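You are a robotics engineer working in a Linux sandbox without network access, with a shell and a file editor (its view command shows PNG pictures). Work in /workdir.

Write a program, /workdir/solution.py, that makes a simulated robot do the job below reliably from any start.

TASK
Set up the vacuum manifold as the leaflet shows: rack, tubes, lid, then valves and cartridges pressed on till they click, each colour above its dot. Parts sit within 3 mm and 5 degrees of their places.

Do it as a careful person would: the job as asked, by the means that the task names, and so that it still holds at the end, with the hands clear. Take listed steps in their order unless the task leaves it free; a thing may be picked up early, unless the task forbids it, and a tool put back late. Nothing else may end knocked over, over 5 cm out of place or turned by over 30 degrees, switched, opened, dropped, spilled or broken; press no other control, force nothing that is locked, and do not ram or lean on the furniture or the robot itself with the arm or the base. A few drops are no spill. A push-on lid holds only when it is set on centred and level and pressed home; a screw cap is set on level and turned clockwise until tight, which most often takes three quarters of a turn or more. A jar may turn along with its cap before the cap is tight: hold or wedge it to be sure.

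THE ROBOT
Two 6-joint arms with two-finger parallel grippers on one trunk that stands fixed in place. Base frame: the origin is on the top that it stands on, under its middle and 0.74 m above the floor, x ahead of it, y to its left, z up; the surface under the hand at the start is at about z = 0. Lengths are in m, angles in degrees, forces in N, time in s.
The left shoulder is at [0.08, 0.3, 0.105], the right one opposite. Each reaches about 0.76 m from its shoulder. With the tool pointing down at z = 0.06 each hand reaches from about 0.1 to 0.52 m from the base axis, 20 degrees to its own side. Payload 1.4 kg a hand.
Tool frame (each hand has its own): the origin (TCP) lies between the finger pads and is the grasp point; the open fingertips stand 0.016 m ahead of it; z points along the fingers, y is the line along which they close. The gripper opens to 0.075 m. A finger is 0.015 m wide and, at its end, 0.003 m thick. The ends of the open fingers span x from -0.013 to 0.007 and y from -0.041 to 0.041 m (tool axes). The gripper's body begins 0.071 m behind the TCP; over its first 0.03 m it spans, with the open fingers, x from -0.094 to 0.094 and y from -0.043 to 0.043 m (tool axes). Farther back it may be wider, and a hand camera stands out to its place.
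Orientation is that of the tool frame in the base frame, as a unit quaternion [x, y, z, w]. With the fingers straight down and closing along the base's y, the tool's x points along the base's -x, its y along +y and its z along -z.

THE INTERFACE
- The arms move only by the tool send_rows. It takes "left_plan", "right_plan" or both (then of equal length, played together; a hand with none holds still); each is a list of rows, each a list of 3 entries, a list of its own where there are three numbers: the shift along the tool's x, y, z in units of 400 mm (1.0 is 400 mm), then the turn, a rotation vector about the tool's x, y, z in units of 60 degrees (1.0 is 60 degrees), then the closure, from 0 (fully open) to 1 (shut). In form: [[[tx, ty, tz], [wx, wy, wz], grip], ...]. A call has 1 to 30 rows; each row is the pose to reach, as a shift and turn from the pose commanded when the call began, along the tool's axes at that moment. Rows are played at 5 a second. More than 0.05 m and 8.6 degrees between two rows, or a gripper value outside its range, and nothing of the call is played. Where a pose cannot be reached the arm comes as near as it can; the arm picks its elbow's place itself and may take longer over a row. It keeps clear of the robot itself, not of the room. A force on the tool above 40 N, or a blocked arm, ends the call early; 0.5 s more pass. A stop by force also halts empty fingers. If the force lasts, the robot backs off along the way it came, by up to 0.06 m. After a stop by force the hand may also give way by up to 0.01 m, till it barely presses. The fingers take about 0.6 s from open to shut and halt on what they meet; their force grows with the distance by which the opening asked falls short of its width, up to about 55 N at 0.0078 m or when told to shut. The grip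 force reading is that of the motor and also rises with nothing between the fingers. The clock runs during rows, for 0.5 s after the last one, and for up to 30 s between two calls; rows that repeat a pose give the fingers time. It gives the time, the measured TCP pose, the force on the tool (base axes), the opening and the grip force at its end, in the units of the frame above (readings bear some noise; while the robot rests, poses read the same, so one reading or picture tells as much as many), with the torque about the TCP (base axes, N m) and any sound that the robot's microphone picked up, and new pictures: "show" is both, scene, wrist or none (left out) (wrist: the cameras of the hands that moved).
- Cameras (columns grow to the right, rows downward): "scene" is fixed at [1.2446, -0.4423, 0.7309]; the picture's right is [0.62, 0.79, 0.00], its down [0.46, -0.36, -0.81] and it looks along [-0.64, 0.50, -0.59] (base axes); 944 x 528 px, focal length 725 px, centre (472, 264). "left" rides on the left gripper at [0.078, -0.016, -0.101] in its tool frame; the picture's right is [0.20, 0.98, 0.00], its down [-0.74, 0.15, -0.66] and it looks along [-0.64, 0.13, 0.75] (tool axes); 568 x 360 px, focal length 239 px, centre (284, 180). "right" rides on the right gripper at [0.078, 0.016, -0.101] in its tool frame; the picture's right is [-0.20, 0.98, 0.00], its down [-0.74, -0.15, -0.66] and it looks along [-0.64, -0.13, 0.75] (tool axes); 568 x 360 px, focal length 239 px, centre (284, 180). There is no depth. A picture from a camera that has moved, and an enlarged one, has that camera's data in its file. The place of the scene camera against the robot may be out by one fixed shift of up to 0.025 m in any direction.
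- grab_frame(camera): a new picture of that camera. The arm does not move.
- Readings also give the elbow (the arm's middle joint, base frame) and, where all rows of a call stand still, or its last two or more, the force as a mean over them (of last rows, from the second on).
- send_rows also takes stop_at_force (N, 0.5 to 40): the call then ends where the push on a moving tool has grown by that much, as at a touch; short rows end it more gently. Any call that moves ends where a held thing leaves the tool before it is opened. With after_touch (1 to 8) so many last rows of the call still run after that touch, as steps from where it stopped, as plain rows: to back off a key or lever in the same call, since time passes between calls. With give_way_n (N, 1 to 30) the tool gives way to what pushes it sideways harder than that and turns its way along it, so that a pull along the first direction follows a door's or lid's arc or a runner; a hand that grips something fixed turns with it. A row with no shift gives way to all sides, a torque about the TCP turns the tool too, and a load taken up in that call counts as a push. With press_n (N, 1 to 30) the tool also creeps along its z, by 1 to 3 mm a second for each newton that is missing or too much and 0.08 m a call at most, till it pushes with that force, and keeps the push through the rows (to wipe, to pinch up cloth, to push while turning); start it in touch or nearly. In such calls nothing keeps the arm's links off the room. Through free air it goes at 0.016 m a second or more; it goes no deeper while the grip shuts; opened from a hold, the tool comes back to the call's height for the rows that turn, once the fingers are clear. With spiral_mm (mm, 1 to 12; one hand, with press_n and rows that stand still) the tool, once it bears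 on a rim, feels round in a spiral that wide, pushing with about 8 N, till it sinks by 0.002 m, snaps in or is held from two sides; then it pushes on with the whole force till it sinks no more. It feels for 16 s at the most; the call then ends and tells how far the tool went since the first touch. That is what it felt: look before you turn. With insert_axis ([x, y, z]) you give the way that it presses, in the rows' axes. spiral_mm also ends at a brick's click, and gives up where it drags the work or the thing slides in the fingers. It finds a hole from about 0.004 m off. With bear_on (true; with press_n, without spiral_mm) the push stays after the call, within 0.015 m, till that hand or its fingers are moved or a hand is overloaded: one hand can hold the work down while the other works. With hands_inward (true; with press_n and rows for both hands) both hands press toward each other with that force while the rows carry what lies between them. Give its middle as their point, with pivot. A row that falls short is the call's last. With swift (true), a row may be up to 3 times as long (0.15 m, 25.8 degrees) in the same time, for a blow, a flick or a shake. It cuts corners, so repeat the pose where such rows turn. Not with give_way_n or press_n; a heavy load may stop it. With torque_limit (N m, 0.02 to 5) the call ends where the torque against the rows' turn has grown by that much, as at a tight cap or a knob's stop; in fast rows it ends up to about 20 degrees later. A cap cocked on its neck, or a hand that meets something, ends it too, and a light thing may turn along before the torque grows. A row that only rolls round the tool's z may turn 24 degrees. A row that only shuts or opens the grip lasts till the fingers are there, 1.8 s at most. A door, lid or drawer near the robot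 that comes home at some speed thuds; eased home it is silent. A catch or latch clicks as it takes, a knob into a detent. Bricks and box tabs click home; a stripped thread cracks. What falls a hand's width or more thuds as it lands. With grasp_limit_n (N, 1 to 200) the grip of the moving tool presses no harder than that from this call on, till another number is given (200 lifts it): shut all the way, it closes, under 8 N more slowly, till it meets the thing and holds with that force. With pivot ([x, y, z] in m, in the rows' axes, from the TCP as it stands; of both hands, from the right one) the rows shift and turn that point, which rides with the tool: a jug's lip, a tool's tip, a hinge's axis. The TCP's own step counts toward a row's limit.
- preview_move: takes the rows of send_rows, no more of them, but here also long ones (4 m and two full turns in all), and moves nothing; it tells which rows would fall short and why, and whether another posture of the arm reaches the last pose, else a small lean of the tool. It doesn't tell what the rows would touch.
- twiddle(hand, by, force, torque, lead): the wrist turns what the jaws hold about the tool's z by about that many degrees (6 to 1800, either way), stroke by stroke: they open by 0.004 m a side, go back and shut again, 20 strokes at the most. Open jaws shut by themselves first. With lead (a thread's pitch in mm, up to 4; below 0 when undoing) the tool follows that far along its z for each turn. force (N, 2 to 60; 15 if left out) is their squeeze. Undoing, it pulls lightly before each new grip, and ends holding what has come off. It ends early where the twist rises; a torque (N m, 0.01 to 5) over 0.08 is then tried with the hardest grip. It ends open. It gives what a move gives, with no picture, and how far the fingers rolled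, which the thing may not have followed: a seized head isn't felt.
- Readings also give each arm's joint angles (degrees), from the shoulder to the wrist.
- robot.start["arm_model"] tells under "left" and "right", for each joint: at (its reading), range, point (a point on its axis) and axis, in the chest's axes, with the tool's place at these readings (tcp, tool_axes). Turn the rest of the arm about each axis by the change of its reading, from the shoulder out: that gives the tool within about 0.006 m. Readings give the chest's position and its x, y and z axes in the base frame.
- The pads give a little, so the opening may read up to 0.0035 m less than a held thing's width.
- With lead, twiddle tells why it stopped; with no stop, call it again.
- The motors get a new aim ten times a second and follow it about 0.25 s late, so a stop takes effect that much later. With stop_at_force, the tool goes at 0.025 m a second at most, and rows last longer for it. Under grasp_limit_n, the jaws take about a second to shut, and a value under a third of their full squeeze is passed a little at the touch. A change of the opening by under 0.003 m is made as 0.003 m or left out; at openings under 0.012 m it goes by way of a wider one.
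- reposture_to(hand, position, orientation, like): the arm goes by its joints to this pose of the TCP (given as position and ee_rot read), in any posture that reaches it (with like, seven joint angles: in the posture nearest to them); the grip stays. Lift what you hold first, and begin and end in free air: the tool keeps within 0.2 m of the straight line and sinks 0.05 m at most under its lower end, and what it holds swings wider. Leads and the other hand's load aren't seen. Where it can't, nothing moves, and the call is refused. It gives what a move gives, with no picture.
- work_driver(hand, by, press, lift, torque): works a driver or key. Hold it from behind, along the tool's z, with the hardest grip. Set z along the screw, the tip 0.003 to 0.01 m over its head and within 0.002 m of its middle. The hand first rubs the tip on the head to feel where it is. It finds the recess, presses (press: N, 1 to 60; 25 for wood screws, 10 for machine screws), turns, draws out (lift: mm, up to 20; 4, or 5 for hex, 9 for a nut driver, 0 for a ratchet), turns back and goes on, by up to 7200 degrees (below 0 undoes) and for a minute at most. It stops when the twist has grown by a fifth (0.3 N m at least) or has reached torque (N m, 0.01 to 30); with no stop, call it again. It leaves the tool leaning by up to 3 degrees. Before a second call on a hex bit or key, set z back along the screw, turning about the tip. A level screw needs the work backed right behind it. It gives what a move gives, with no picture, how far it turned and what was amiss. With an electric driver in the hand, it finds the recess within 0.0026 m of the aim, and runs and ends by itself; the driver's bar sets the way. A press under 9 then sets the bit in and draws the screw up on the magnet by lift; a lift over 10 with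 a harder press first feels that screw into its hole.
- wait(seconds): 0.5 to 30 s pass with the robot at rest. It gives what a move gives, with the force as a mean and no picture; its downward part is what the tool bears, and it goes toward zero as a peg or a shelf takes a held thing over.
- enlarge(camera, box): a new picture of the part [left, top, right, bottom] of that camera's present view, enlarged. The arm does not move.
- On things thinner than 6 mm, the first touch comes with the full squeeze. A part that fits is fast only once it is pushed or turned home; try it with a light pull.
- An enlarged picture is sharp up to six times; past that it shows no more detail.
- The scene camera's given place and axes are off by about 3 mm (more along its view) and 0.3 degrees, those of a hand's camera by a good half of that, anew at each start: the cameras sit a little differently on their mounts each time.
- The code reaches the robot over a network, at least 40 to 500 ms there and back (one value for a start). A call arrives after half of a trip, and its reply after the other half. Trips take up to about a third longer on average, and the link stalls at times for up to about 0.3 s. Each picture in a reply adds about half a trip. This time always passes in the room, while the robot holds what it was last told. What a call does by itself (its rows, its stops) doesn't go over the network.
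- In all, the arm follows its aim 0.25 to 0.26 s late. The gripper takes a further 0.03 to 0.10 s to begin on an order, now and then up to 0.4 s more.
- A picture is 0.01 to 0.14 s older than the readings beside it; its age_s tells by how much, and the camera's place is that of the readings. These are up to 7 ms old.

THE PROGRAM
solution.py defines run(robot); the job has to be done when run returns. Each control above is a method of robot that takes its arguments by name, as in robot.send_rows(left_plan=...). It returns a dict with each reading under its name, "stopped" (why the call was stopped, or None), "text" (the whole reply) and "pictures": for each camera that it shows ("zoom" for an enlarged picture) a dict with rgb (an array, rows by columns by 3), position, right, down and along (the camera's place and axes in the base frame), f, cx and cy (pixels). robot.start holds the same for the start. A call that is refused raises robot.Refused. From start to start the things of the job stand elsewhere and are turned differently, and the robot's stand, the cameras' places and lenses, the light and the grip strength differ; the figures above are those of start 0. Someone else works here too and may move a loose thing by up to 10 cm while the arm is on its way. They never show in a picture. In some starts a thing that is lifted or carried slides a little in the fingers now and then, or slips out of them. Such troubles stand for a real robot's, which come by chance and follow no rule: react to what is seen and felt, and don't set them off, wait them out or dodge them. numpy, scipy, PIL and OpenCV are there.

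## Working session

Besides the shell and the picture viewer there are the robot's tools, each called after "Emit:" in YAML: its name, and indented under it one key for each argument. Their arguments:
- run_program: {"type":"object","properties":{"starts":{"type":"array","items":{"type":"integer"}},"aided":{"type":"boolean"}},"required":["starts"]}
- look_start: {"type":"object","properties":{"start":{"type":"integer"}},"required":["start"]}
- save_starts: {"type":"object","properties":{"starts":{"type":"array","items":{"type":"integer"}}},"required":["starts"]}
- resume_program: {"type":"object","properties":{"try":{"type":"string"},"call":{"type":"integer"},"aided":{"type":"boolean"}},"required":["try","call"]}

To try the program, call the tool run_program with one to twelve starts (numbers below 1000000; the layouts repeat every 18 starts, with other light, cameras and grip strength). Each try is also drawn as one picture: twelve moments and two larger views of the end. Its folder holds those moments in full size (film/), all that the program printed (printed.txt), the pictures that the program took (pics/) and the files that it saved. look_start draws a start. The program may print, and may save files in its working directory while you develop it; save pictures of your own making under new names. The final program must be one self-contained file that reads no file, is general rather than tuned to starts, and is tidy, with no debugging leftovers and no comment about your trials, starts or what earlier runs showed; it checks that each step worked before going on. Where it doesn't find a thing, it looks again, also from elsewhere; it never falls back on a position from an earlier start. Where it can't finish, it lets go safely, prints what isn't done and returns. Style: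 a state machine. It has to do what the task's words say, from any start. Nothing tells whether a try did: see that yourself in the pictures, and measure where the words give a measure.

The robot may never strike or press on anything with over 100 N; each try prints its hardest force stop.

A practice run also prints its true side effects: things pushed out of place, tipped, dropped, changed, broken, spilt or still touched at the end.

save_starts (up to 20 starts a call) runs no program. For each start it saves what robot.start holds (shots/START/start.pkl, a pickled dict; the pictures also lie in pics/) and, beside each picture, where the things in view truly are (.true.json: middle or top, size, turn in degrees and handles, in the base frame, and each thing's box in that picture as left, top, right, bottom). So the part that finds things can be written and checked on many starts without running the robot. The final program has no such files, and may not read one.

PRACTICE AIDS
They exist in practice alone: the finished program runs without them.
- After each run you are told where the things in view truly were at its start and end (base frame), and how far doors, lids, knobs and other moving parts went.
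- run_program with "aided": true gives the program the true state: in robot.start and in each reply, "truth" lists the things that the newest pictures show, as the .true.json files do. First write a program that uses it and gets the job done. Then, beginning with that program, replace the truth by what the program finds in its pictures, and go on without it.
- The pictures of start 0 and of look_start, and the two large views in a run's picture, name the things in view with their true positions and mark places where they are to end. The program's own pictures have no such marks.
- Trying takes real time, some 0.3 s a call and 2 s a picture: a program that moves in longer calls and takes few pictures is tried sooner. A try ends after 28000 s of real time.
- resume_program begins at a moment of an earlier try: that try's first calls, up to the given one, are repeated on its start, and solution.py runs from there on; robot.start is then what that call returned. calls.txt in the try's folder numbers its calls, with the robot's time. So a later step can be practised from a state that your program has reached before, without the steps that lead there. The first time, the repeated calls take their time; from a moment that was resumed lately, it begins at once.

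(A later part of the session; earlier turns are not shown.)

```bash
cd /workdir; cat src/40_world.py
```

```text
# ---------------------------------------------------------------------------------------------
# The world model and its filter
# ---------------------------------------------------------------------------------------------

def spread(shifts_mm, turns_deg):
    return np.concatenate([np.broadcast_to(shifts_mm, 3) * MM, np.broadcast_to(turns_deg, 3) * DEG])


class Frame:
    """A pose relative to a parent frame, with six error states in the filter."""

    def __init__(self, world, parent=None, local=np.eye(4), sigma=np.zeros(6)):
        self.world, self.parent, self.local = world, parent, local
        self.states = world.new_states(sigma)
        world.frames.append(self)

    def pose(self):
        error = self.world.error[self.states]
        local = self.local @ nudge(error) if error.any() else self.local
        return local if self.parent is None else self.parent.pose() @ local

    def jacobian(self):
        """Twist about the base origin for each error state."""
        out = np.zeros((6, len(self.world.error))) if self.parent is None else self.parent.jacobian()
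        out[:, self.states] = adjoint(self.pose())
        return out

    def loosen(self, sigma, axes=None):
        """Adds an uncertainty, given in the frame's own axes or in those of a pose."""
        mapping = np.eye(6) if axes is None else adjoint(inverse(self.pose()) @ axes)
        self.world.covariance[self.states, self.states] += (mapping * sigma ** 2) @ mapping.T


class Thing(Frame):
    def __init__(self, world, kind, colour=None):
        super().__init__(world)
        self.kind, self.colour, self.known, self.fitted = kind, colour, False, False
        self.name = f"{colour} {kind}" if colour else kind
        self.solids = SHAPES[kind](colour)
        self.skin = skin_points(self.solids, 5 * MM if colour else 12 * MM)
        self.centre = (self.skin.min(0) + self.skin.max(0)) / 2
        self.reach = norm(self.skin - self.centre).max()
        self.aspects = Aspects(self.solids, self.centre, self.reach)

    def middle(self):
        return carry(self.pose(), self.centre)

    def put(self, pose, sigma, parent=None, axes=None):
        """Sets it at a pose, with an uncertainty in the base's axes about its middle (or in given axes)."""
        self.parent, self.known = parent or self.world.bench, True
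        self.local = inverse(self.parent.pose()) @ pose
        self.world.fade(self.states, 0.0)
        self.loosen(sigma, shift(*self.middle()) if axes is None else axes)


class Linkage:
    """An arm as it truly stands: its foot is off, and each joint has an offset and a give under load."""

    PRIOR = np.array([1.2, 1.2, 1.2, 2.5, 2.5, 2.5, 0.01, 0.1, 0.1, 0.7, 1.5, 1.0]) * DEG

    def __init__(self, world, hand, joints):
        self.world, self.hand, self.read = world, hand, joints
        self.foot = Frame(world, None, shift(*SHOULDER[hand]), spread((6, 4, 3), (0.4, 1.0, 0.1)))
        self.states, self.values = world.new_states(self.PRIOR), np.zeros(len(self.PRIOR))
        self.loads = weight_torques(hand, joints)

    def set_reading(self, joints):
        self.read, self.loads = joints, weight_torques(self.hand, joints)

    def misreading(self, loads):
        values = self.values + self.world.error[self.states]
        return values[:6] + values[6:] * loads

    def joints(self):
        return self.read + self.misreading(self.loads)

    def reading_for(self, joints):
        return joints - self.misreading(weight_torques(self.hand, joints))

    def displacement(self):
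        return self.foot.pose() @ shift(*-SHOULDER[self.hand])

    def links(self, joints):
        return list(self.displacement() @ np.array(link_poses(self.hand, joints)))

    def pose(self):
        return self.displacement() @ tool_pose(self.hand, self.joints())

    def jacobian(self):
        out = self.foot.jacobian()
        twists = adjoint(self.displacement()) @ joint_twists(self.hand, self.joints())
        out[:, self.states] = np.hstack([twists, twists * self.loads])
        return out


def picture_pose(picture):
    pose = shift(*picture["position"])
    pose[:3, :3] = Rotation.from_matrix(np.array([picture[k] for k in ("right", "down", "along")]).T).as_matrix()
    return pose


def read_joints(reply, hand):
    """Joint angles from a reply, sharpened by its finer readings of the tool's and elbow's places."""
    a, side = np.array(reply[hand + "_joint angles"]) * DEG, SIDES[hand]
    joints = np.array([-side * a[0], a[1], a[3], a[4], -side * (a[5] - np.pi / 2), -side * a[6]])
    poses, twists = link_poses(hand, joints), joint_twists(hand, joints)
    rows, misses = [np.eye(6) / (0.04 * DEG)], [np.zeros(6)]
    for key, link in (("_position", 6), ("_elbow", 2)):
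        point = poses[link][:3, 3]
        rows.append((twists[:3] + np.cross(twists[3:].T, point).T) * (np.arange(6) < link) / (0.1 * MM))
        misses.append((reply[hand + key] - point) / (0.1 * MM))
    return joints + np.linalg.lstsq(np.vstack(rows), np.concatenate(misses), rcond=None)[0]


class World:
    """Where everything is, and how sure that is."""

    HAND_SLACK = spread(1.2, 0.3)

    def __init__(self, start):
        self.error, self.covariance, self.frames = np.zeros(0), np.zeros((0, 0)), []
        self.bench = Frame(self, None, shift(0.3), spread((25, 25, 0), (0, 0, 1)))
        self.cameras = {"scene": Frame(self, None, picture_pose(start["pictures"]["scene"]), spread(14, 0.35))}
        self.arms, self.hands, self.openings = {}, {}, {}
        for hand in SIDES:
            self.arms[hand] = Linkage(self, hand, read_joints(start, hand))
            self.hands[hand] = Frame(self, self.arms[hand], np.eye(4), self.HAND_SLACK)
            mount = inverse(self.hands[hand].pose()) @ picture_pose(start["pictures"][hand])
            self.cameras[hand] = Frame(self, self.hands[hand], mount, spread((1.2, 1.2, 2), 0.2))
        self.large = [Thing(self, kind) for kind in ("stand", "tank", "lid", "rack", "leaflet", "board")]
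        self.stand, self.tank, self.lid, self.rack, self.leaflet, self.board = self.large
        self.parts = {(kind, colour): Thing(self, kind, colour)
                      for kind in ("tube", "cartridge", "valve") for colour in COLOURS}
        self.everything = self.large + list(self.parts.values())
        self.take_reading(start)

    def new_states(self, sigma):
        count = len(sigma)
        self.error, self.covariance = np.pad(self.error, (0, count)), np.pad(self.covariance, (0, count))
        self.covariance[-count:, -count:] = np.diag(sigma ** 2)
        return slice(len(self.error) - count, len(self.error))

    def fade(self, states, keep):
        self.covariance[states] *= keep
        self.covariance[:, states] *= keep

    def take_reading(self, reply):
        """Follows the arms.  What the arm's model leaves unexplained is forgotten as the arm moves on."""
        for hand, arm in self.arms.items():
            joints, frame = read_joints(reply, hand), self.hands[hand]
            keep = np.exp(-np.sqrt(np.abs(joints - arm.read).max() / (80 * DEG)))
            frame.local = nudge(keep * twist_of(frame.local))
            self.fade(frame.states, keep)
            frame.loosen(self.HAND_SLACK * np.sqrt(1 - keep ** 2))
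            arm.set_reading(joints)
            self.openings[hand] = reply[hand + "_gripper_width"]

    def things(self):
        return [thing for thing in self.everything if thing.known]

    def held_by(self, hand):
        return next((thing for thing in self.things() if thing.parent is self.hands[hand]), None)

    def in_hand(self, thing):
        return thing.parent in self.hands.values()

    def tool_at(self, hand, joints):
        return self.arms[hand].links(joints)[-1] @ self.hands[hand].local

    def joints_for(self, hand, tool):
        """True joint angles for true tool pose(s)."""
        return solve_joints(hand, inverse(self.arms[hand].displacement()) @ tool @ inverse(self.hands[hand].local))

    def arm_shapes(self, hand, joints=None):
        arm = self.arms[hand]
        tool = self.hands[hand].pose() if joints is None else self.tool_at(hand, joints)
        links = arm.links(arm.joints() if joints is None else joints)
        shapes = [(hand, pose, solids) for pose, solids in zip(links, LINK_SHAPES)]
        shapes += [(hand, tool @ shift(y=side * self.openings[hand] / 2), FINGER_SHAPES[side]) for side in (-1, 1)]
        return shapes + [(hand, tool, HAND_SHAPES[hand]), (hand, tool @ self.cameras[hand].local, CAMERA_SHAPE)]

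    def still_shapes(self, without=()):
        shapes = [(thing, thing.pose(), thing.solids) for thing in self.things() if thing not in without]
        return shapes + [(None, np.eye(4), FIXTURE_SHAPE)]

    def obstacles(self, without=None):
        """The still shapes, with things that are lost from sight where they last were."""
        lost = [thing for thing in self.everything if thing.parent and not thing.known and thing is not without]
        return self.still_shapes([without]) + [(thing, thing.pose(), thing.solids) for thing in lost]

    def shapes(self, camera=None):
        """All that is in the model, but for the body of a hand's own camera."""
        arms = [self.arm_shapes(hand)[:-1 if hand == camera else None] for hand in SIDES]
        return self.still_shapes() + arms[0] + arms[1]

    def relative_jacobian(self, frame, reference, axes):
        """Twist of a frame against another, in the axes of a pose, for each error state."""
        return adjoint(inverse(axes)) @ (frame.jacobian() - reference.jacobian())

    def doubt(self, frame, reference, axes):
        """Covariance of a frame against another, in the axes of a pose."""
        jacobian = self.relative_jacobian(frame, reference, axes)
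        return jacobian @ self.covariance @ jacobian.T

    def edge_equations(self, outline, things, reach_mm):
        """Normal equations of one view's edges, and for each thing how many edges fit, of how many."""
        view, camera = outline.view, self.cameras[outline.view.camera]
        view.pose, camera_jacobian = camera.pose(), camera.jacobian()
        information, pull, tally = np.zeros_like(self.covariance), np.zeros_like(self.error), {}
        owned = {things[index]: outline.shape == index for index in np.unique(outline.shape)}
        for thing, own in owned.items():
            outline.points[own] = carry(thing.pose(), outline.local[own])
        seen = carry(inverse(view.pose), outline.points)
        reach = np.clip(reach_mm * MM * outline.scale, 1.5 + reach_mm / 2, 40)
        miss = outline.match(view.pixels(seen), reach)
        found, miss = np.isfinite(miss), np.nan_to_num(miss)
        slope = np.column_stack([outline.normal, -(outline.normal * seen[:, :2]).sum(1) / seen[:, 2]])
        slope = (slope * view.focal / seen[:, 2:]) @ view.pose[:3, :3].T
        rows = np.hstack([slope, np.cross(outline.points, slope)])
        sigma = np.hypot(0.4, 0.25 * MM * outline.scale)
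        _, group, size = np.unique(outline.group, return_inverse=True, return_counts=True)
        weight = found / (1 + (miss / np.maximum(1.5 * sigma, reach / 3)) ** 2) ** 2
        weight /= sigma ** 2 * (1 + size[group] / 3)
        for thing, own in owned.items():
            jacobian = thing.jacobian() - camera_jacobian
            weighted = rows[own].T * weight[own]
            information += jacobian.T @ (weighted @ rows[own]) @ jacobian
            pull += jacobian.T @ (weighted @ miss[own])
            tally[thing] = np.array([(found & (np.abs(miss) < 2.2 * sigma))[own].sum(), own.sum()])
        return information, pull, tally

    def fit(self, views, reaches=(6, 4, 3, 2, 1.5, 1), only=None):
        """Matches the known things' edges in present views.  Nothing is kept until `accept` is called."""
        things = self.things()
        for step, reach in enumerate(reaches):
            if step in (0, len(reaches) // 2):
                self.aim(views)
                outlines = [Outline(view, self.shapes(view.camera), only or things) for view in views]
            information, pull = np.zeros_like(self.covariance), np.zeros_like(self.error)
            tally = {thing: np.zeros(2) for thing in things}
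            for outline in outlines:
                if len(outline.local):
                    more_information, more_pull, counts = self.edge_equations(outline, things, reach)
                    information, pull = information + more_information, pull + more_pull
                    for thing, count in counts.items():
                        tally[thing] += count
            posterior = np.linalg.solve(np.eye(len(pull)) + self.covariance @ information, self.covariance)
            self.error = posterior @ (pull + information @ self.error)
        self.aim(views)
        return (posterior + posterior.T) / 2, tally

    def aim(self, views):
        for view in views:
            view.pose = self.cameras[view.camera].pose()

    def accept(self, posterior):
        """Moves the error states into the poses and values that they belong to."""
        self.covariance = posterior
        for frame in self.frames:
            frame.local = frame.local @ nudge(self.error[frame.states])
        for arm in self.arms.values():
            arm.values = arm.values + self.error[arm.states]
        self.error[:] = 0

    def reject(self, views):
        self.error[:] = 0
        self.aim(views)
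```

```bash
cd /workdir; cat src/50_find.py
```

```text
# ---------------------------------------------------------------------------------------------
# Finding things, and keeping track of them
# ---------------------------------------------------------------------------------------------

WORK_AREA = np.array([[-0.05, -0.33], [0.85, 0.42]])
RESTING = spread((0.25, 0.25, 0.02), (0.01, 0.01, 0.12))
GRIPPED = spread(0.15, 0.3)
SLIDING = spread((2, 0, 2), (0, 4, 0))
SEATED = {"rack": spread((1.2, 1.2, 0.3), (0.1, 0.1, 0.6)), "lid": spread((1, 1, 0.6), (0.2, 0.1, 0.5)),
          "tube": spread((0.8, 0.8, 0.3), 0.8), "valve": spread((0.2, 0.2, 0.7), 0.5),
          "cartridge": spread((0.4, 0.4, 0.7), 0.8)}
STEADY_LEANS = {"tube": (0.0, 90 * DEG), "valve": (0.0, 90 * DEG, np.pi), "cartridge": (0.0, 87.3 * DEG)}
PROPPED_LEANS = (65 * DEG, 77 * DEG, 101 * DEG)


def in_work_area(points):
    return ((points[..., :2] > WORK_AREA[0]) & (points[..., :2] < WORK_AREA[1])).all(-1)


def distances(shapes, points, within=0.05):
    """Distance from each point to the bench or the nearest hard solid; exact only up to `within`."""
    every = points.reshape(-1, 3)
    out = np.minimum(every[:, 2], within)
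    low, high = every.min(0) - within, every.max(0) + within
    for _, pose, solids in shapes:
        hard = [solid for solid in solids if solid.hard]
        centres, reaches = carry(pose, np.array([s.centre for s in hard])), np.array([[s.reach] for s in hard])
        close = ((centres + reaches > low) & (centres - reaches < high)).all(1)
        if close.any():
            local = carry(inverse(pose), every)
            for solid in itertools.compress(hard, close):
                near = np.flatnonzero(norm(local - solid.centre) < solid.reach + out)
                out[near] = np.minimum(out[near], solid.distance(local[near]))
    return out.reshape(points.shape[:-1])


def climb(merit, pose, axes, covariance, rounds=6, count=140):
    """Improves a pose by drawing twists (in the given axes) ever closer around the best ones."""
    random, mean = np.random.default_rng(1), np.zeros(6)
    for left in range(rounds, 0, -1):
        twists = random.multivariate_normal(mean, covariance, count, method="eigh", check_valid="ignore")
        twists[0] = mean
        elite = twists[np.argsort(-merit(axes @ nudge(twists) @ inverse(axes) @ pose, left / rounds))[:count // 10]]
        mean, covariance = elite[:count // 30].mean(0), np.cov(elite.T) + 0.12 * covariance
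    best = axes @ nudge(mean) @ inverse(axes) @ pose
    return merit(best[None], 0.0)[0], best


def seat_on(world, thing, colour=None):
    """The thing that a thing belongs on, and its pose there."""
    if thing.kind == "rack":
        return world.tank, shift(z=TANK_FLOOR)
    if thing.kind == "lid":
        return world.tank, shift(z=TANK_RIM - LID_SEAT)
    colour = colour or thing.colour
    if thing.kind == "tube":
        facing = np.sign(world.rack.pose()[:3, 0] @ world.tank.pose()[:3, 0])
        return world.rack, shift(facing * PORT_X[colour], 0, RACK_FLOOR)
    if thing.kind == "valve":
        return world.lid, shift(PORT_X[colour], 0, LID_TOP - TIP)
    return world.parts["valve", colour], shift(z=LENGTH["valve"] - TIP)


def sockets(world, thing):
    """Each known place that is made to take a thing, as its holder and the thing's pose there."""
    seats = []
    if thing.colour:
        depth = RAIL_TOP["valve"] - TIP if thing.kind == "valve" else BOARD_TOP
        seats += [(world.stand, seat) for seat in shift(SLOT_X, SLOT_Y[thing.kind], depth)]
        seats += [seat_on(world, thing, colour) for colour in COLOURS]
    elif thing.kind in ("rack", "lid"):
        seats += [(world.tank, seat_on(world, thing)[1] @ turn(2, yaw)) for yaw in (0, np.pi)]
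    return [(holder, holder.pose() @ seat) for holder, seat in seats if holder.known and lean_of(holder.pose()) < 0.2]


def freedom(thing, pose):
    """How far a pose from a search may be off, in the base's axes."""
    if thing.kind in ("rack", "lid"):
        return spread((3, 3, 1.5), (1.2, 1.2, 2))
    if not thing.colour:
        return spread(thing.reach / MM / 30 * np.array([1, 1, 0]), (0, 0, 2))
    if np.abs(lean_of(pose) - np.array(STEADY_LEANS[thing.kind])).min() < 1e-4:
        return spread((1.5, 1.5, 0), (0, 0, 6 * np.sin(lean_of(pose))))
    return spread(1.5, (4, 4, 6))


class Finder:
    """Searches the present views for things that the model lacks."""

    def __init__(self, world, views):
        self.world, self.views = world, views
        self.backdrops = [Backdrop(view, world.shapes(view.camera)) for view in views]

    def evidence(self, thing, poses, blur_mm=0.0, count=Aspects.COUNT):
        """Sums for, against and at best (first axis), over plain and coloured points (second axis)."""
        sums = np.zeros((3, 2, len(poses)))
        for backdrop in self.backdrops:
            for part in np.array_split(np.arange(len(poses)), len(poses) * count // 100000 + 1):
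                *terms, coloured = backdrop.weigh(thing, poses[part], blur_mm, count)
                sums[:, :, part] += [[(term * ~coloured).sum(1), (term * coloured).sum(1)] for term in terms]
        return sums

    def support(self, thing, poses, blur_mm=0.0, count=Aspects.COUNT):
        """By how much the thing would explain the views better, and by how much it could at best."""
        pro, against, shown = self.evidence(thing, poses, blur_mm, count)
        gain = pro - against
        if thing.kind in ("cartridge", "lid"):
            return np.minimum(gain.sum(0), 0.15 * gain.sum(0) + 4 * gain.min(0)), shown.sum(0)
        return gain.sum(0), shown.sum(0)

    def unrest(self, thing, poses):
        """A penalty for poses in which a thing would float, or sink into something."""
        skin = thing.skin[::max(len(thing.skin) // 45, 1)]
        gaps = distances(self.world.still_shapes([thing]), carry(poses, skin), 0.02) / MM
        if not thing.colour:
            return np.maximum(-gaps.min(1) - 5, 0) * 0.08
        upper = skin[:, 2] > thing.centre[2] + 4 * MM
        afloat = np.where(np.abs(poses[:, 2, 2]) > 0.95, gaps.min(1), np.maximum(gaps[:, upper].min(1), gaps[:, ~upper].min(1)))
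        return (np.maximum(afloat - 1.5, 0) + np.maximum(-gaps.min(1) - 1.5, 0)) * 0.08

    @staticmethod
    def large_seeds(thing):
        low, high = WORK_AREA + (((0.8, 0.35), (0.2, -0.15)) if thing.kind == "leaflet" else ((0.2, 0.1), (-0.05, -0.03)))
        span = {"rack": np.pi, "board": np.pi / 2, "leaflet": np.pi / 3}.get(thing.kind, 2 * np.pi)
        x, y, yaw = grid(np.arange(low[0], high[0], 0.02), np.arange(low[1], high[1], 0.02),
                         np.arange(-span / 2, span / 2, 15 * DEG))
        return flat(x, y, BOARD_TOP / 2 if thing.kind in ("rack", "lid") else 0.0, yaw)

    def part_seeds(self, thing, count=1500):
        """Standing and lying poses that put a part's coloured band on pixels that nothing explains."""
        random, paint, seeds = np.random.default_rng(2), PAINT[thing.colour], [np.zeros((0, 4, 4))]
        for backdrop in self.backdrops:
            view, behind = backdrop.view, backdrop.points()
            explained = ndimage.binary_dilation((backdrop.paint == paint).reshape(-1, backdrop.rows)).ravel()
            row, column = np.nonzero(view.classes(1)[..., paint::VEILED].max(-1) > 150)
            cell = backdrop.cell(column, row)
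            veiled = backdrop.classes()[cell] >= VEILED
            free = ~explained[cell] & ~np.isin(backdrop.paint[cell], (PAINT["unknown"], PAINT["hand"], PAINT["paper"]))
            free &= veiled | (view.classes(1)[row, column, paint] > 150)
            if free.sum() < 6:
                continue
            pick = random.choice(np.flatnonzero(free), count)
            rays = view.rays(np.column_stack([column[pick], row[pick]]))
            leans = random.choice(3 * STEADY_LEANS[thing.kind][thing.kind != "valve":] + PROPPED_LEANS, count)
            poses = turn(2, random.uniform(0, 2 * np.pi, count)) @ turn(1, leans)
            ground = np.choose(random.integers(3, size=count), [0, BOARD_TOP, behind[cell[pick], 2]])
            band = carry(poses, thing.solids[0].centre)
            height = ground - carry(poses, thing.skin)[..., 2].min(1) + band[:, 2]
            eye = view.pose[:3, 3]
            poses[:, :3, 3] = eye + rays * ((height - eye[2]) / np.minimum(rays[:, 2], -0.05))[:, None] - band
            seeds.append(poses[in_work_area(poses[:, :3, 3])])
        return np.concatenate(seeds)

    def candidates(self, thing):
        """The best places of a thing, each as (merit, parent, pose), the best first."""
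        blur_mm, strictness = 3 if thing.colour else 10, 0.6 if thing.kind == "board" else 0.2

        def merit(poses, coarseness):
            gains, bests = self.support(thing, poses, 0.6 * blur_mm * coarseness ** 2, 120)
            return gains - strictness * bests - (0 if self.world.in_hand(thing) else self.unrest(thing, poses))

        if self.world.in_hand(thing):
            value, pose = climb(merit, thing.pose(), thing.parent.pose(), np.diag((4 * SLIDING) ** 2), 8, 300)
            return [(value, thing.parent, pose)]
        found = []
        for holder, pose in sockets(self.world, thing):
            (gain,), (shown,) = self.support(thing, pose[None])
            if gain > max(0.55 * shown, 0.4):
                return [(gain, holder, pose)]
            found.append((1.2 * gain - 0.2 * shown, holder, pose))
        seeds = self.part_seeds(thing) if thing.colour else self.large_seeds(thing)
        if len(seeds):
            seeds = seeds[np.argsort(-self.support(thing, seeds, blur_mm, 45)[0])[:500]]
            seeds = seeds[np.argsort(-merit(seeds, 1.0))]
        if thing.parent:
            seeds = np.concatenate([thing.pose()[None], seeds])
        for _ in range(5):
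            if not len(seeds):
                break
            sigma = 2.2 * freedom(thing, seeds[0])
            value, pose = climb(merit, seeds[0], shift(*carry(seeds[0], thing.centre)), np.diag(sigma ** 2))
            found.append((value * (0.85 if sigma.all() else 1), self.world.bench, pose))
            ends = carry(seeds, thing.centre + thing.reach * np.array([[-1], [1]]) * (UP if thing.colour else (1, 0, 0)))
            seeds = seeds[norm((ends - ends[0]) * (1, 1, 5)).max(1) > 0.7 * thing.reach]
        return sorted(found, key=lambda entry: -entry[0])

    def try_out(self, thing, parent, pose):
        """Fits a thing from a pose on.  Gives the filter's result and a merit, which is zero for a poor fit."""
        if parent is self.world.bench:
            thing.put(pose, 1.5 * freedom(thing, pose) + spread(0.15, 0.4 if thing.colour else 0.02))
        elif isinstance(parent, Thing):
            thing.put(pose, SEATED[thing.kind], parent, pose)
        else:
            thing.put(pose, SLIDING + GRIPPED, parent, parent.pose())
        posterior, tally = self.world.fit(self.views, (2.5, 1.5, 1, 1) if thing.colour else (7, 5, 3, 2, 1.5, 1), [thing])
        (gain,), (shown,) = self.support(thing, thing.pose()[None])
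        share = edge_share(tally[thing])
        return posterior, gain * (0.5 + share) * (gain > max(0.2, 0.3 * shown) and share > (0.4 if thing.colour else 0.55))

    def find(self, thing):
        world, candidates, merits = self.world, self.candidates(thing), []
        before = thing.parent, thing.local, world.covariance.copy()
        for value, parent, pose in candidates[:3]:
            if value > max(0.04, 0.7 * candidates[0][0]):
                merits.append(self.try_out(thing, parent, pose)[1] * value)
                world.reject(self.views)
        (thing.parent, thing.local, world.covariance), thing.known = before, False
        if max(merits, default=0) > 0:
            world.accept(self.try_out(thing, *candidates[np.argmax(merits)][1:])[0])

    def include(self, thing):
        for backdrop in self.backdrops:
            backdrop.add(thing.pose(), thing.solids)

    def agreement(self, thing):
        """The share of a known thing that has its colours in the views; near one if little of it shows."""
        pro, _, shown = self.evidence(thing, thing.pose()[None])[:, 1 if thing.colour else 0:, 0].sum(1)
        return (pro + 0.12) / (shown + 0.12)


def edge_share(counts):
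    return (counts[0] + 8) / (counts[1] + 11)


def pull_in(world, views):
    """Where a camera's place is too unsure for matching edges, sets the error states by a coarse search."""
    things = [thing for thing in world.large if thing.known and not world.in_hand(thing) and thing is not world.leaflet]
    if not things:
        return
    anchor, wanted = things[0], {}
    axes = shift(*anchor.middle())
    for view in views:
        camera, move = world.cameras[view.camera], np.eye(4)
        covariance = world.doubt(anchor, camera, axes)
        if camera not in wanted and view.camera != "scene" and np.trace(covariance[:3, :3]) > (7 * MM) ** 2:
            backdrop = Backdrop(view, world.shapes(view.camera)[len(world.things()):])

            def merit(moves, coarseness):
                weighed = [backdrop.weigh(thing, moves @ thing.pose(), 14 * coarseness ** 2, 120) for thing in things]
                return sum((pro - against).sum(1) for pro, against, _, _ in weighed)

            value, best = climb(merit, move, axes, 1.5 * covariance, 8, 400)
            move = best if value > 0.25 else move
        wanted.setdefault(camera, inverse(view.pose) @ move @ anchor.pose())
    jacobian = np.vstack([world.relative_jacobian(anchor, camera, axes) for camera in wanted])
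    noise = np.diag(np.tile(spread(0.2, 0.1) ** 2, len(wanted)))
    gain = world.covariance @ jacobian.T @ np.linalg.inv(jacobian @ world.covariance @ jacobian.T + noise)
    for _ in range(3):
        moves = np.array([camera.pose() @ seen @ inverse(anchor.pose()) for camera, seen in wanted.items()])
        world.error += gain @ twist_of(inverse(axes) @ moves @ axes).ravel()


def observe(world, views, sought=()):
    """Brings the model up to date with present views.  Sought things are searched for anew, and so is any
    loose thing that isn't where it was.  A thing that is plainly gone and not found becomes unknown."""
    world.aim(views)
    if not world.things():
        Finder(world, views[:1]).find(world.stand)
    for thing in world.things():
        if world.in_hand(thing):
            thing.loosen(SLIDING / 4, thing.parent.pose())
        elif thing.parent is world.bench:
            thing.loosen(RESTING, shift(*thing.middle()))
    pull_in(world, views)
    posterior, tally = world.fit(views)
    finder = Finder(world, views)
    agreement = {thing: finder.agreement(thing) for thing in world.things()}
    doubted = [thing for thing in world.things()
               if thing in sought or not thing.fitted and (agreement[thing] < 0.6 or edge_share(tally[thing]) < 0.5)]
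    if doubted:
        for thing in doubted:
            thing.known = False
        world.reject(views)
        pull_in(world, views)
        posterior, _ = world.fit(views)
    world.accept(posterior)
    missing = [thing for thing in world.everything
               if not thing.known and (thing.colour or thing in sought or thing in doubted)]
    finder = Finder(world, views) if missing else None
    for thing in missing:
        finder.find(thing)
        thing.known = thing.known or agreement.get(thing, 0) > 0.45 or world.in_hand(thing)
        if thing.known:
            finder.include(thing)
```

```bash
cd /workdir; cat src/60_plan.py
```

```text
# ---------------------------------------------------------------------------------------------
# Free space and paths
# ---------------------------------------------------------------------------------------------

def probe(solids, spacings_mm, margin_mm=None):
    """Points on solids, each with the distance that it has to keep; by default that grows from the fingertip."""
    points = np.vstack([skin_points([solid], spacing * MM) for solid, spacing in zip(solids, spacings_mm)])
    margins = 0.8 * MM + 0.035 * norm(points - 18 * MM * UP) if margin_mm is None else np.full(len(points), margin_mm * MM)
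    return points.astype(np.float32), margins.astype(np.float32)


FINGER_PROBES = {side: probe(solids, (5, 11, 14)) for side, solids in FINGER_SHAPES.items()}
HAND_PROBES = {hand: probe(solids, (17, 19, 11)) for hand, solids in HAND_SHAPES.items()}
CAMERA_PROBE = probe(CAMERA_SHAPE, (12,), 5)
LINK_PROBES = {k: probe(LINK_SHAPES[k], (32, 32, 32), 10) for k in (2, 3)}
GRAZE = -2 * MM
ROOMY = 16 * MM


def joint_margin(joints):
    """Distance to the nearest end of a joint's range; negative for a pose out of reach."""
    return np.nan_to_num(np.minimum(joints - JOINT_LOW, JOINT_HIGH - joints).min(-1), nan=-1.0)


class Room:
    """Distances to a set of shapes: coarse ones from a lattice, and exact ones where it matters."""

    CELL, FAR = 10 * MM, 50 * MM
    LOW, HIGH = np.array([-0.35, -0.8, -0.05]), np.array([1.1, 0.8, 0.75])

    def __init__(self, world, shapes):
        self.world, self.shapes = world, shapes + [world.arm_shapes(hand)[0] for hand in SIDES]
        axes = [np.arange(low, high, self.CELL) for low, high in zip(self.LOW, self.HIGH)]
        self.field = np.tile(np.minimum(axes[2], self.FAR).astype(np.float32), (len(axes[0]), len(axes[1]), 1))
        for _, pose, solids in self.shapes:
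            for solid in (solid for solid in solids if solid.hard):
                ends = carry(pose, solid.centre)[:, None] + np.array([-1, 1]) * (solid.reach + self.FAR)
                window = tuple(slice(*np.searchsorted(axis, end)) for axis, end in zip(axes, ends))
                points = np.stack(grid(*[axis[part] for axis, part in zip(axes, window)]), -1)
                block = self.field[window]
                np.minimum(block, solid.distance(carry(inverse(pose), points)).reshape(block.shape), out=block)

    def least_gap(self, probes, enough):
        """For each pose of the probes, each given as (poses, points, margins): the least room to spare."""
        least, slack = np.full(len(probes[0][0]), enough), 0.87 * self.CELL
        for poses, points, margins in probes:
            alive = np.flatnonzero(least > 3 * GRAZE)
            for part in np.array_split(alive, len(alive) * len(points) // 200000 + 1):
                placed = carry(poses[part].astype(np.float32), points)
                cells = (placed / self.CELL + np.float32(0.5 - self.LOW / self.CELL)).astype(np.int32)
                gaps = self.field.flat[np.ravel_multi_index(np.moveaxis(cells, -1, 0), self.field.shape, "clip")] - margins
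                bound = least[part] = np.minimum(least[part], gaps.min(1) + slack)
                row, column = np.nonzero((gaps - slack < bound[:, None]) & (bound[:, None] > 3 * GRAZE))
                if len(row):
                    exact = distances(self.shapes, placed[row, column], enough + margins.max())
                    np.minimum.at(least, part[row], exact - margins[column])
        return least

    def clearance(self, hand, joints, opening, enough, held=None):
        """The room that an arm has to spare at each of some postures; exact up to `enough`."""
        links = self.world.arms[hand].links(joints)
        tool = links[-1] @ self.world.hands[hand].local
        probes = [(tool @ self.world.cameras[hand].local, *CAMERA_PROBE), (tool, *HAND_PROBES[hand])]
        probes += [(tool @ shift(y=side * opening / 2), *FINGER_PROBES[side]) for side in (-1, 1)]
        probes += [(links[k], *points) for k, points in LINK_PROBES.items()]
        if held:
            probes.append((tool @ held.local, held.skin, 0.03 * norm(carry(held.local, held.skin))))
        return self.least_gap(probes, enough)


def travel(first, second):
    """About how far an arm's parts move between postures."""
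    return norm((second - first) * (0.5, 0.5, 0.4, 0.25, 0.2, 0.12))


def find_path(world, hand, goal, random):
    """Postures that lead from the present one to a goal, straight in the joints; None if there are none."""
    held, opening = world.held_by(hand), world.openings[hand]
    room = Room(world, world.obstacles(held) + world.arm_shapes(other(hand)))
    ends = np.array([world.arms[hand].joints(), goal])
    at_ends = room.clearance(hand, ends, opening, ROOMY, held)

    def free(joints):
        needed = (at_ends + 0.1 * travel(ends, joints[:, None])).min(1)
        return room.clearance(hand, joints, opening, ROOMY, held) > np.minimum(needed, ROOMY) - 1.5 * MM

    def passable(first, second):
        return free(np.linspace(first, second, int(travel(first, second) / (8 * MM)) + 2)).all()

    if passable(*ends):
        return [goal]
    tools = world.tool_at(hand, ends)
    back, up = grid((0, 0.05, 0.12), (0.02, 0.06, 0.12, 0.2))
    offsets = up[:, None, None] * UP - back[:, None, None] * unit((tools[:, :3, 3] - SHOULDER[hand]) * (1, 1, 0))
    raised = world.joints_for(hand, shift(*np.moveaxis(offsets, -1, 0)) @ tools).reshape(-1, 6)
    drawn = ends[0] + random.integers(3, size=(90, 1)) / 2 * (ends[1] - ends[0])
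    drawn += random.normal((0, -20, 0, -5, 0, 0), (15, 15, 20, 25, 20, 20), drawn.shape) * DEG * random.uniform(0.2, 1.3, (90, 1))
    vias = np.vstack([raised, drawn])
    vias = vias[joint_margin(vias) > 3 * DEG]
    nodes = np.vstack([ends, vias[free(vias)]])
    lengths, checked = travel(nodes[:, None], nodes) + 0.08, set()
    while len(checked) < 400:
        before = dijkstra(lengths, indices=1, return_predecessors=True)[1]
        if before[0] < 0:
            break
        route = [0]
        while route[-1] != 1:
            route.append(before[route[-1]])
        for leg in itertools.pairwise(route):
            if leg not in checked and not passable(*nodes[list(leg)]):
                lengths[leg] = lengths[leg[::-1]] = np.inf
            checked.add(leg)
        if np.isfinite(lengths[route[:-1], route[1:]]).all():
            return list(nodes[route[1:]])
    return None


# ---------------------------------------------------------------------------------------------
# Grasps
# ---------------------------------------------------------------------------------------------

STIFFNESS = np.array([80.0, 80.0, 80.0, 10.0, 10.0, 10.0])
PUSH_FITS = ("valve", "cartridge")
FULL_PUSH = 26.0
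ENTRY = {"rack": 126 * MM, "tube": 120 * MM, "lid": 42 * MM, "valve": 22 * MM, "cartridge": 22 * MM}
LIFT = 52 * MM
STAND_OFF = 45 * MM
REGRASP_COST = 2.0

Grips = collections.namedtuple("Grips", "tools widths costs")
Stance = collections.namedtuple("Stance", "hand pose tool width opening way lift cost")


def risk(clearance):
    return 2 * np.exp(-np.maximum(clearance, 2 * GRAZE) / (1.5 * MM))


def untwisted(thing, pose):
    """The pose with a round part's turn about its own axis, which means nothing, set by a rule."""
    if not thing.colour:
        return pose
    heading, lean = np.arctan2(pose[1, 2], pose[0, 2]), lean_of(pose)
    spin = -heading * np.sign(np.cos(lean)) if np.sin(lean) < 0.5 else 0.0
    return flat(*pose[:3, 3], heading) @ turn(1, lean) @ turn(2, spin)


def spins_of(thing, pose):
    """The turns about its own axis that leave a thing as it is."""
    if not thing.colour:
        return np.array([0.0, np.pi])[:2 if thing.kind == "rack" else 1]
    if np.sin(lean_of(pose)) < 0.5:
        return np.arange(0, 360, 10) * DEG
    return np.add.outer((0, 180), (0, -7, 7, -15, 15, -25, 25)).ravel() * DEG


def grips_on(world, hand, thing):
    """Poses of the tool in a thing's frame at which the pads, and nothing else, touch it."""
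    slants = (0, 20, 35, 42, 48, 54, 60, 67, 75, 82, 90)
    if thing.colour:
        slants += (105, 120, 135, 160, 180, -20, -40, -60, -90, -120)
    spots = {  # heading, place along the heading, height, width, cost
        "rack": [(heading, 0, z, width, cost) for heading, width, cost in ((0, 12, 0), (90, 16, 0.2)) for z in (84, 91)],
        "lid": [(heading, x, 46.5, 28, -x / 50) for heading in (0, 180) for x in (0, -20, -40)],
        "tube": [(0, 0, 93, 16, 0), (0, 0, 84, 16, 0), (0, 0, 55, 16, 0.5)],
        "valve": [(0, 0, 20, 16, 0), (0, 0, 24, 16, 0.2)],
        "cartridge": [(0, 0, 26, 15.5, 0), (0, 0, 42, 15.5, 0.1), (0, 0, 56, 15.5, 0.3), (0, 0, 3.5, 4.4, 1)]}[thing.kind]
    spot, slant, depth = grid(np.arange(len(spots)), slants, (5, 11, 13))
    heading, along, height, width, cost = np.array(spots)[spot].T
    tools = (turn(2, heading * DEG) @ shift(along * MM, 0, height * MM) @ turn(1, np.pi - slant * DEG)
             @ shift(2 * MM, 0, -depth * MM))
    aloft = shift(z=1.0)
    shape, placed = [(thing, aloft, thing.solids)], aloft @ tools
    fits = distances(shape, carry(placed @ shift(y=(width / 2 + 2) * MM), FINGER_PROBES[1][0])).min(1) > 1.2 * MM
    fits &= distances(shape, carry(placed, HAND_PROBES[hand][0])).min(1) > 6 * MM
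    fits &= distances(shape, carry(placed @ world.cameras[hand].local, CAMERA_PROBE[0])).min(1) > 8 * MM
    return Grips(tools[fits], width[fits] * MM, (cost + np.interp(depth, (5, 11, 13), (0, 0.2, 0.6)))[fits])


class Stances:
    """The ways in which a hand can hold a thing at some poses, come and go; each with a cost."""

    def __init__(self, room, hand, poses, spins, grips, lifts, spare, push=0.0, gaps_mm=(9, 5.5, 3)):
        self.room, self.hand, self.poses, self.grips, self.spare = room, hand, poses, grips, spare
        pose, grip, spin = grid(np.arange(len(poses)), np.arange(len(grips.tools)), spins)
        tool = poses[pose] @ turn(2, spin) @ grips.tools[grip]
        joints, lift = room.world.joints_for(hand, tool), np.broadcast_to(lifts, len(poses))[pose]
        margin = np.minimum(joint_margin(joints), joint_margin(room.world.joints_for(hand, shift(z=lift) @ tool)))
        cost = grips.costs[grip] / 2 + np.exp(-margin / (10 * DEG)) + 2 * tool[:, 2, 1] ** 2 + 0.1 * norm(joints[:, 4:]) ** 2
        if push:
            give = force_torques(joint_twists(hand, joints), tool[:, :3, 3], -push * UP) / STIFFNESS
            margin, cost = np.minimum(margin, joint_margin(joints + give) + spare), cost + 2 * np.abs(give[:, 4])
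        self.columns = dict(pose=pose, grip=grip, spin=spin, tool=tool, joints=joints, lift=lift, cost=cost,
                            width=grips.widths[grip])
        self.keep((margin > spare) & (tool[:, 2, 2] < 0.1))
        self.keep(self.gap_at(np.zeros(3), self["width"] + 4 * MM, 0.0) > GRAZE)
        self.keep(self.gap_at(self["lift"][:, None] / 2 * UP, self["width"] + 8 * MM, 0.0) > GRAZE)
        self.choose_openings(np.array(gaps_mm) * MM)
        self.choose_ways()

    def __getitem__(self, name):
        return self.columns[name]

    def keep(self, rows):
        self.columns = {name: column[rows] for name, column in self.columns.items()}

    def gap_at(self, offset, opening, enough, rows=slice(None)):
        """The room to spare with the tools shifted; very little where that is out of reach."""
        joints = self.room.world.joints_for(self.hand, shift(*offset.T) @ self["tool"][rows])
        gaps, reached = np.full(len(joints), -1.0), joint_margin(joints) > self.spare / 2
        gaps[reached] = self.room.clearance(self.hand, joints[reached], opening[reached], enough)
        return gaps

    def choose_openings(self, gaps):
        risks = np.array([risk(self.gap_at(4 * MM * UP, self["width"] + 2 * gap, 4 * MM)) + risk(gap) for gap in gaps])
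        self.columns.update(opening=self["width"] + 2 * gaps[risks.argmin(0)], cost=self["cost"] + risks.min(0))

    def choose_ways(self):
        """The open hand comes and goes from above or, where that is tight, more along its fingers."""
        way, least = np.zeros((len(self["cost"]), 3)), np.full(len(self["cost"]), -1.0)
        for share in (0.0, 0.5, 0.9):
            rows = np.flatnonzero(least < 2.9 * MM)
            offset = STAND_OFF * unit((1 - share) * UP - share * self["tool"][rows, :3, 2])
            gaps = np.min([self.gap_at(part * offset, self["opening"][rows], 3 * MM, rows) for part in (0.3, 0.65, 1)], 0)
            better = gaps > least[rows]
            way[rows[better]], least[rows[better]] = offset[better], gaps[better]
        self.columns.update(way=way, cost=self["cost"] + risk(least) - risk(3 * MM))
        self.keep(least > GRAZE)

    def least_by(self, name, extra=0.0):
        """The least cost for each pose or for each grip."""
        out = np.full(len(self.poses if name == "pose" else self.grips.tools), np.inf)
        np.minimum.at(out, self[name], self["cost"] + extra)
        return out

    def best(self, extra=0.0):
        """The cheapest stance, in a list that is empty if there is none."""
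        costs = self["cost"] + extra
        return [Stance(self.hand, self.poses[self["pose"][k]] @ turn(2, self["spin"][k]),
                       *[self[name][k] for name in ("tool", "width", "opening", "way", "lift")], costs[k])
                for k in np.argsort(costs)[:1] if np.isfinite(costs[k])]


def cheapest(stances):
    return min(stances, key=lambda stance: stance.cost, default=None)


class Errand:
    """How to get a thing to its seat.  Where no one grip serves at both ends, the thing is laid down
    on the bench between, and taken anew by either hand."""

    SPARE = 6 * DEG

    def __init__(self, world, thing, random):
        self.world, self.thing, self.random = world, thing, random
        self.grips = {hand: grips_on(world, hand, thing) for hand in SIDES}
        self.seating = {hand: self.at_seat(hand, self.grips[hand], self.SPARE).least_by("grip") for hand in SIDES}

    def at_seat(self, hand, grips, spare):
        """Stances at the seat.  What goes down into the tank may be let go a little above it."""
        thing = self.thing
        holder, seat = seat_on(self.world, thing)
        seat = untwisted(thing, holder.pose() @ seat)
        drops = np.array([0, 6, 12, 20, 30, 42] if thing.kind in ("rack", "tube") else [0]) * MM
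        room = Room(self.world, self.world.obstacles(thing) + [(thing, seat, thing.solids)])
        stances = Stances(room, hand, shift(z=drops) @ seat, spins_of(thing, seat), grips, ENTRY[thing.kind] - drops,
                          spare, FULL_PUSH * (thing.kind in PUSH_FITS))
        stances["cost"][:] += 50 * drops[stances["pose"]]
        return stances

    def resting_poses(self, room):
        thing, count = self.thing, 3000
        poses = flat(*self.random.uniform((0.1, -0.28), (0.6, 0.36), (count, 2)).T, 0.0,
                     self.random.uniform(-np.pi, np.pi, count))
        poses = poses @ turn(1, STEADY_LEANS[thing.kind][1] if thing.colour else 0.0)
        poses[:, 2, 3] -= carry(poses[0], thing.skin)[:, 2].min()
        outline = carry(poses, thing.skin[ConvexHull(thing.skin).vertices])
        standing = room.field[:, :, np.searchsorted(np.arange(room.LOW[2], 1, room.CELL), 0.005):][..., :12] < 6 * MM
        open_bench = ndimage.distance_transform_edt(~standing.any(2), room.CELL)
        spots = carry(poses, thing.skin[::max(len(thing.skin) // 80, 1)])[..., :2]
        free = open_bench[tuple(np.moveaxis(np.rint((spots - room.LOW[:2]) / room.CELL).astype(int), -1, 0))].min(1)
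        good = (free > (45 if thing.colour else 22) * MM) & (outline[..., 1].min(1) > WORK_AREA[0, 1] + (0.08 if thing.colour else 0.02))
        return poses[good][:150 if thing.colour else 400]

    def rests(self):
        """Poses on the bench, the cost from each of them to the seat, and that from each grip by way of them."""
        room = Room(self.world, self.world.obstacles(self.thing))
        poses = self.resting_poses(room)
        stances = {hand: self.at_rest(room, hand, poses, self.grips[hand], self.SPARE) for hand in SIDES}
        onward = self.seating
        for _ in range(3):
            values = REGRASP_COST + np.min([s.least_by("pose", onward[hand][s["grip"]]) for hand, s in stances.items()], 0)
            onward = {hand: np.minimum(self.seating[hand], s.least_by("grip", values[s["pose"]]))
                      for hand, s in stances.items()}
        return poses, values, onward

    def at_rest(self, room, hand, poses, grips, spare):
        return Stances(room, hand, poses, (0.0, np.pi)[:1 + (self.thing.kind != "lid")], grips, LIFT / 2, spare, gaps_mm=(9,))

    def pick_up(self, shuffle=0.0):
        """The stance for taking the thing where it is, or None.  With `shuffle`, another than the best may come."""
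        thing, pose = self.thing, untwisted(self.thing, self.thing.pose())
        room, lowest = Room(self.world, self.world.obstacles()), carry(pose, thing.skin)[:, 2].min()
        in_tank = (np.abs(carry(inverse(self.world.tank.pose()), thing.middle())[:2]) < (0.1, 0.045)).all()
        lift = max(TANK_RIM + 12 * MM - lowest, LIFT / 2) if in_tank else LIFT
        stances = [Stances(room, hand, pose[None], spins_of(thing, pose), self.grips[hand], lift, self.SPARE) for hand in SIDES]

        def best(onward):
            return cheapest(stance for s in stances for stance in s.best(
                onward[s.hand][s["grip"]] + shuffle * self.random.random(len(s["grip"]))))

        direct = best(self.seating)
        return direct if direct and direct.cost < REGRASP_COST + 1.2 else best(self.rests[2])

    def put_down(self, hand):
        """With the thing in a hand: the next stance or None, and whether that is at the seat."""
        thing, world = self.thing, self.world
        grip = Grips(inverse(thing.local)[None], np.array([world.openings[hand] + 1.5 * MM]), np.zeros(1))
        direct = cheapest(self.at_seat(hand, grip, self.SPARE / 2).best())
        if direct and direct.cost < REGRASP_COST + 1.2:
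            return direct, True
        poses, values, _ = self.rests
        stances = self.at_rest(Room(world, world.obstacles(thing)), hand, poses, grip, self.SPARE / 2)
        aside = cheapest(stances.best(np.minimum(values, 50)[stances["pose"]]))
        return (direct, True) if direct and (not aside or direct.cost < aside.cost + 1) else (aside, False)
```

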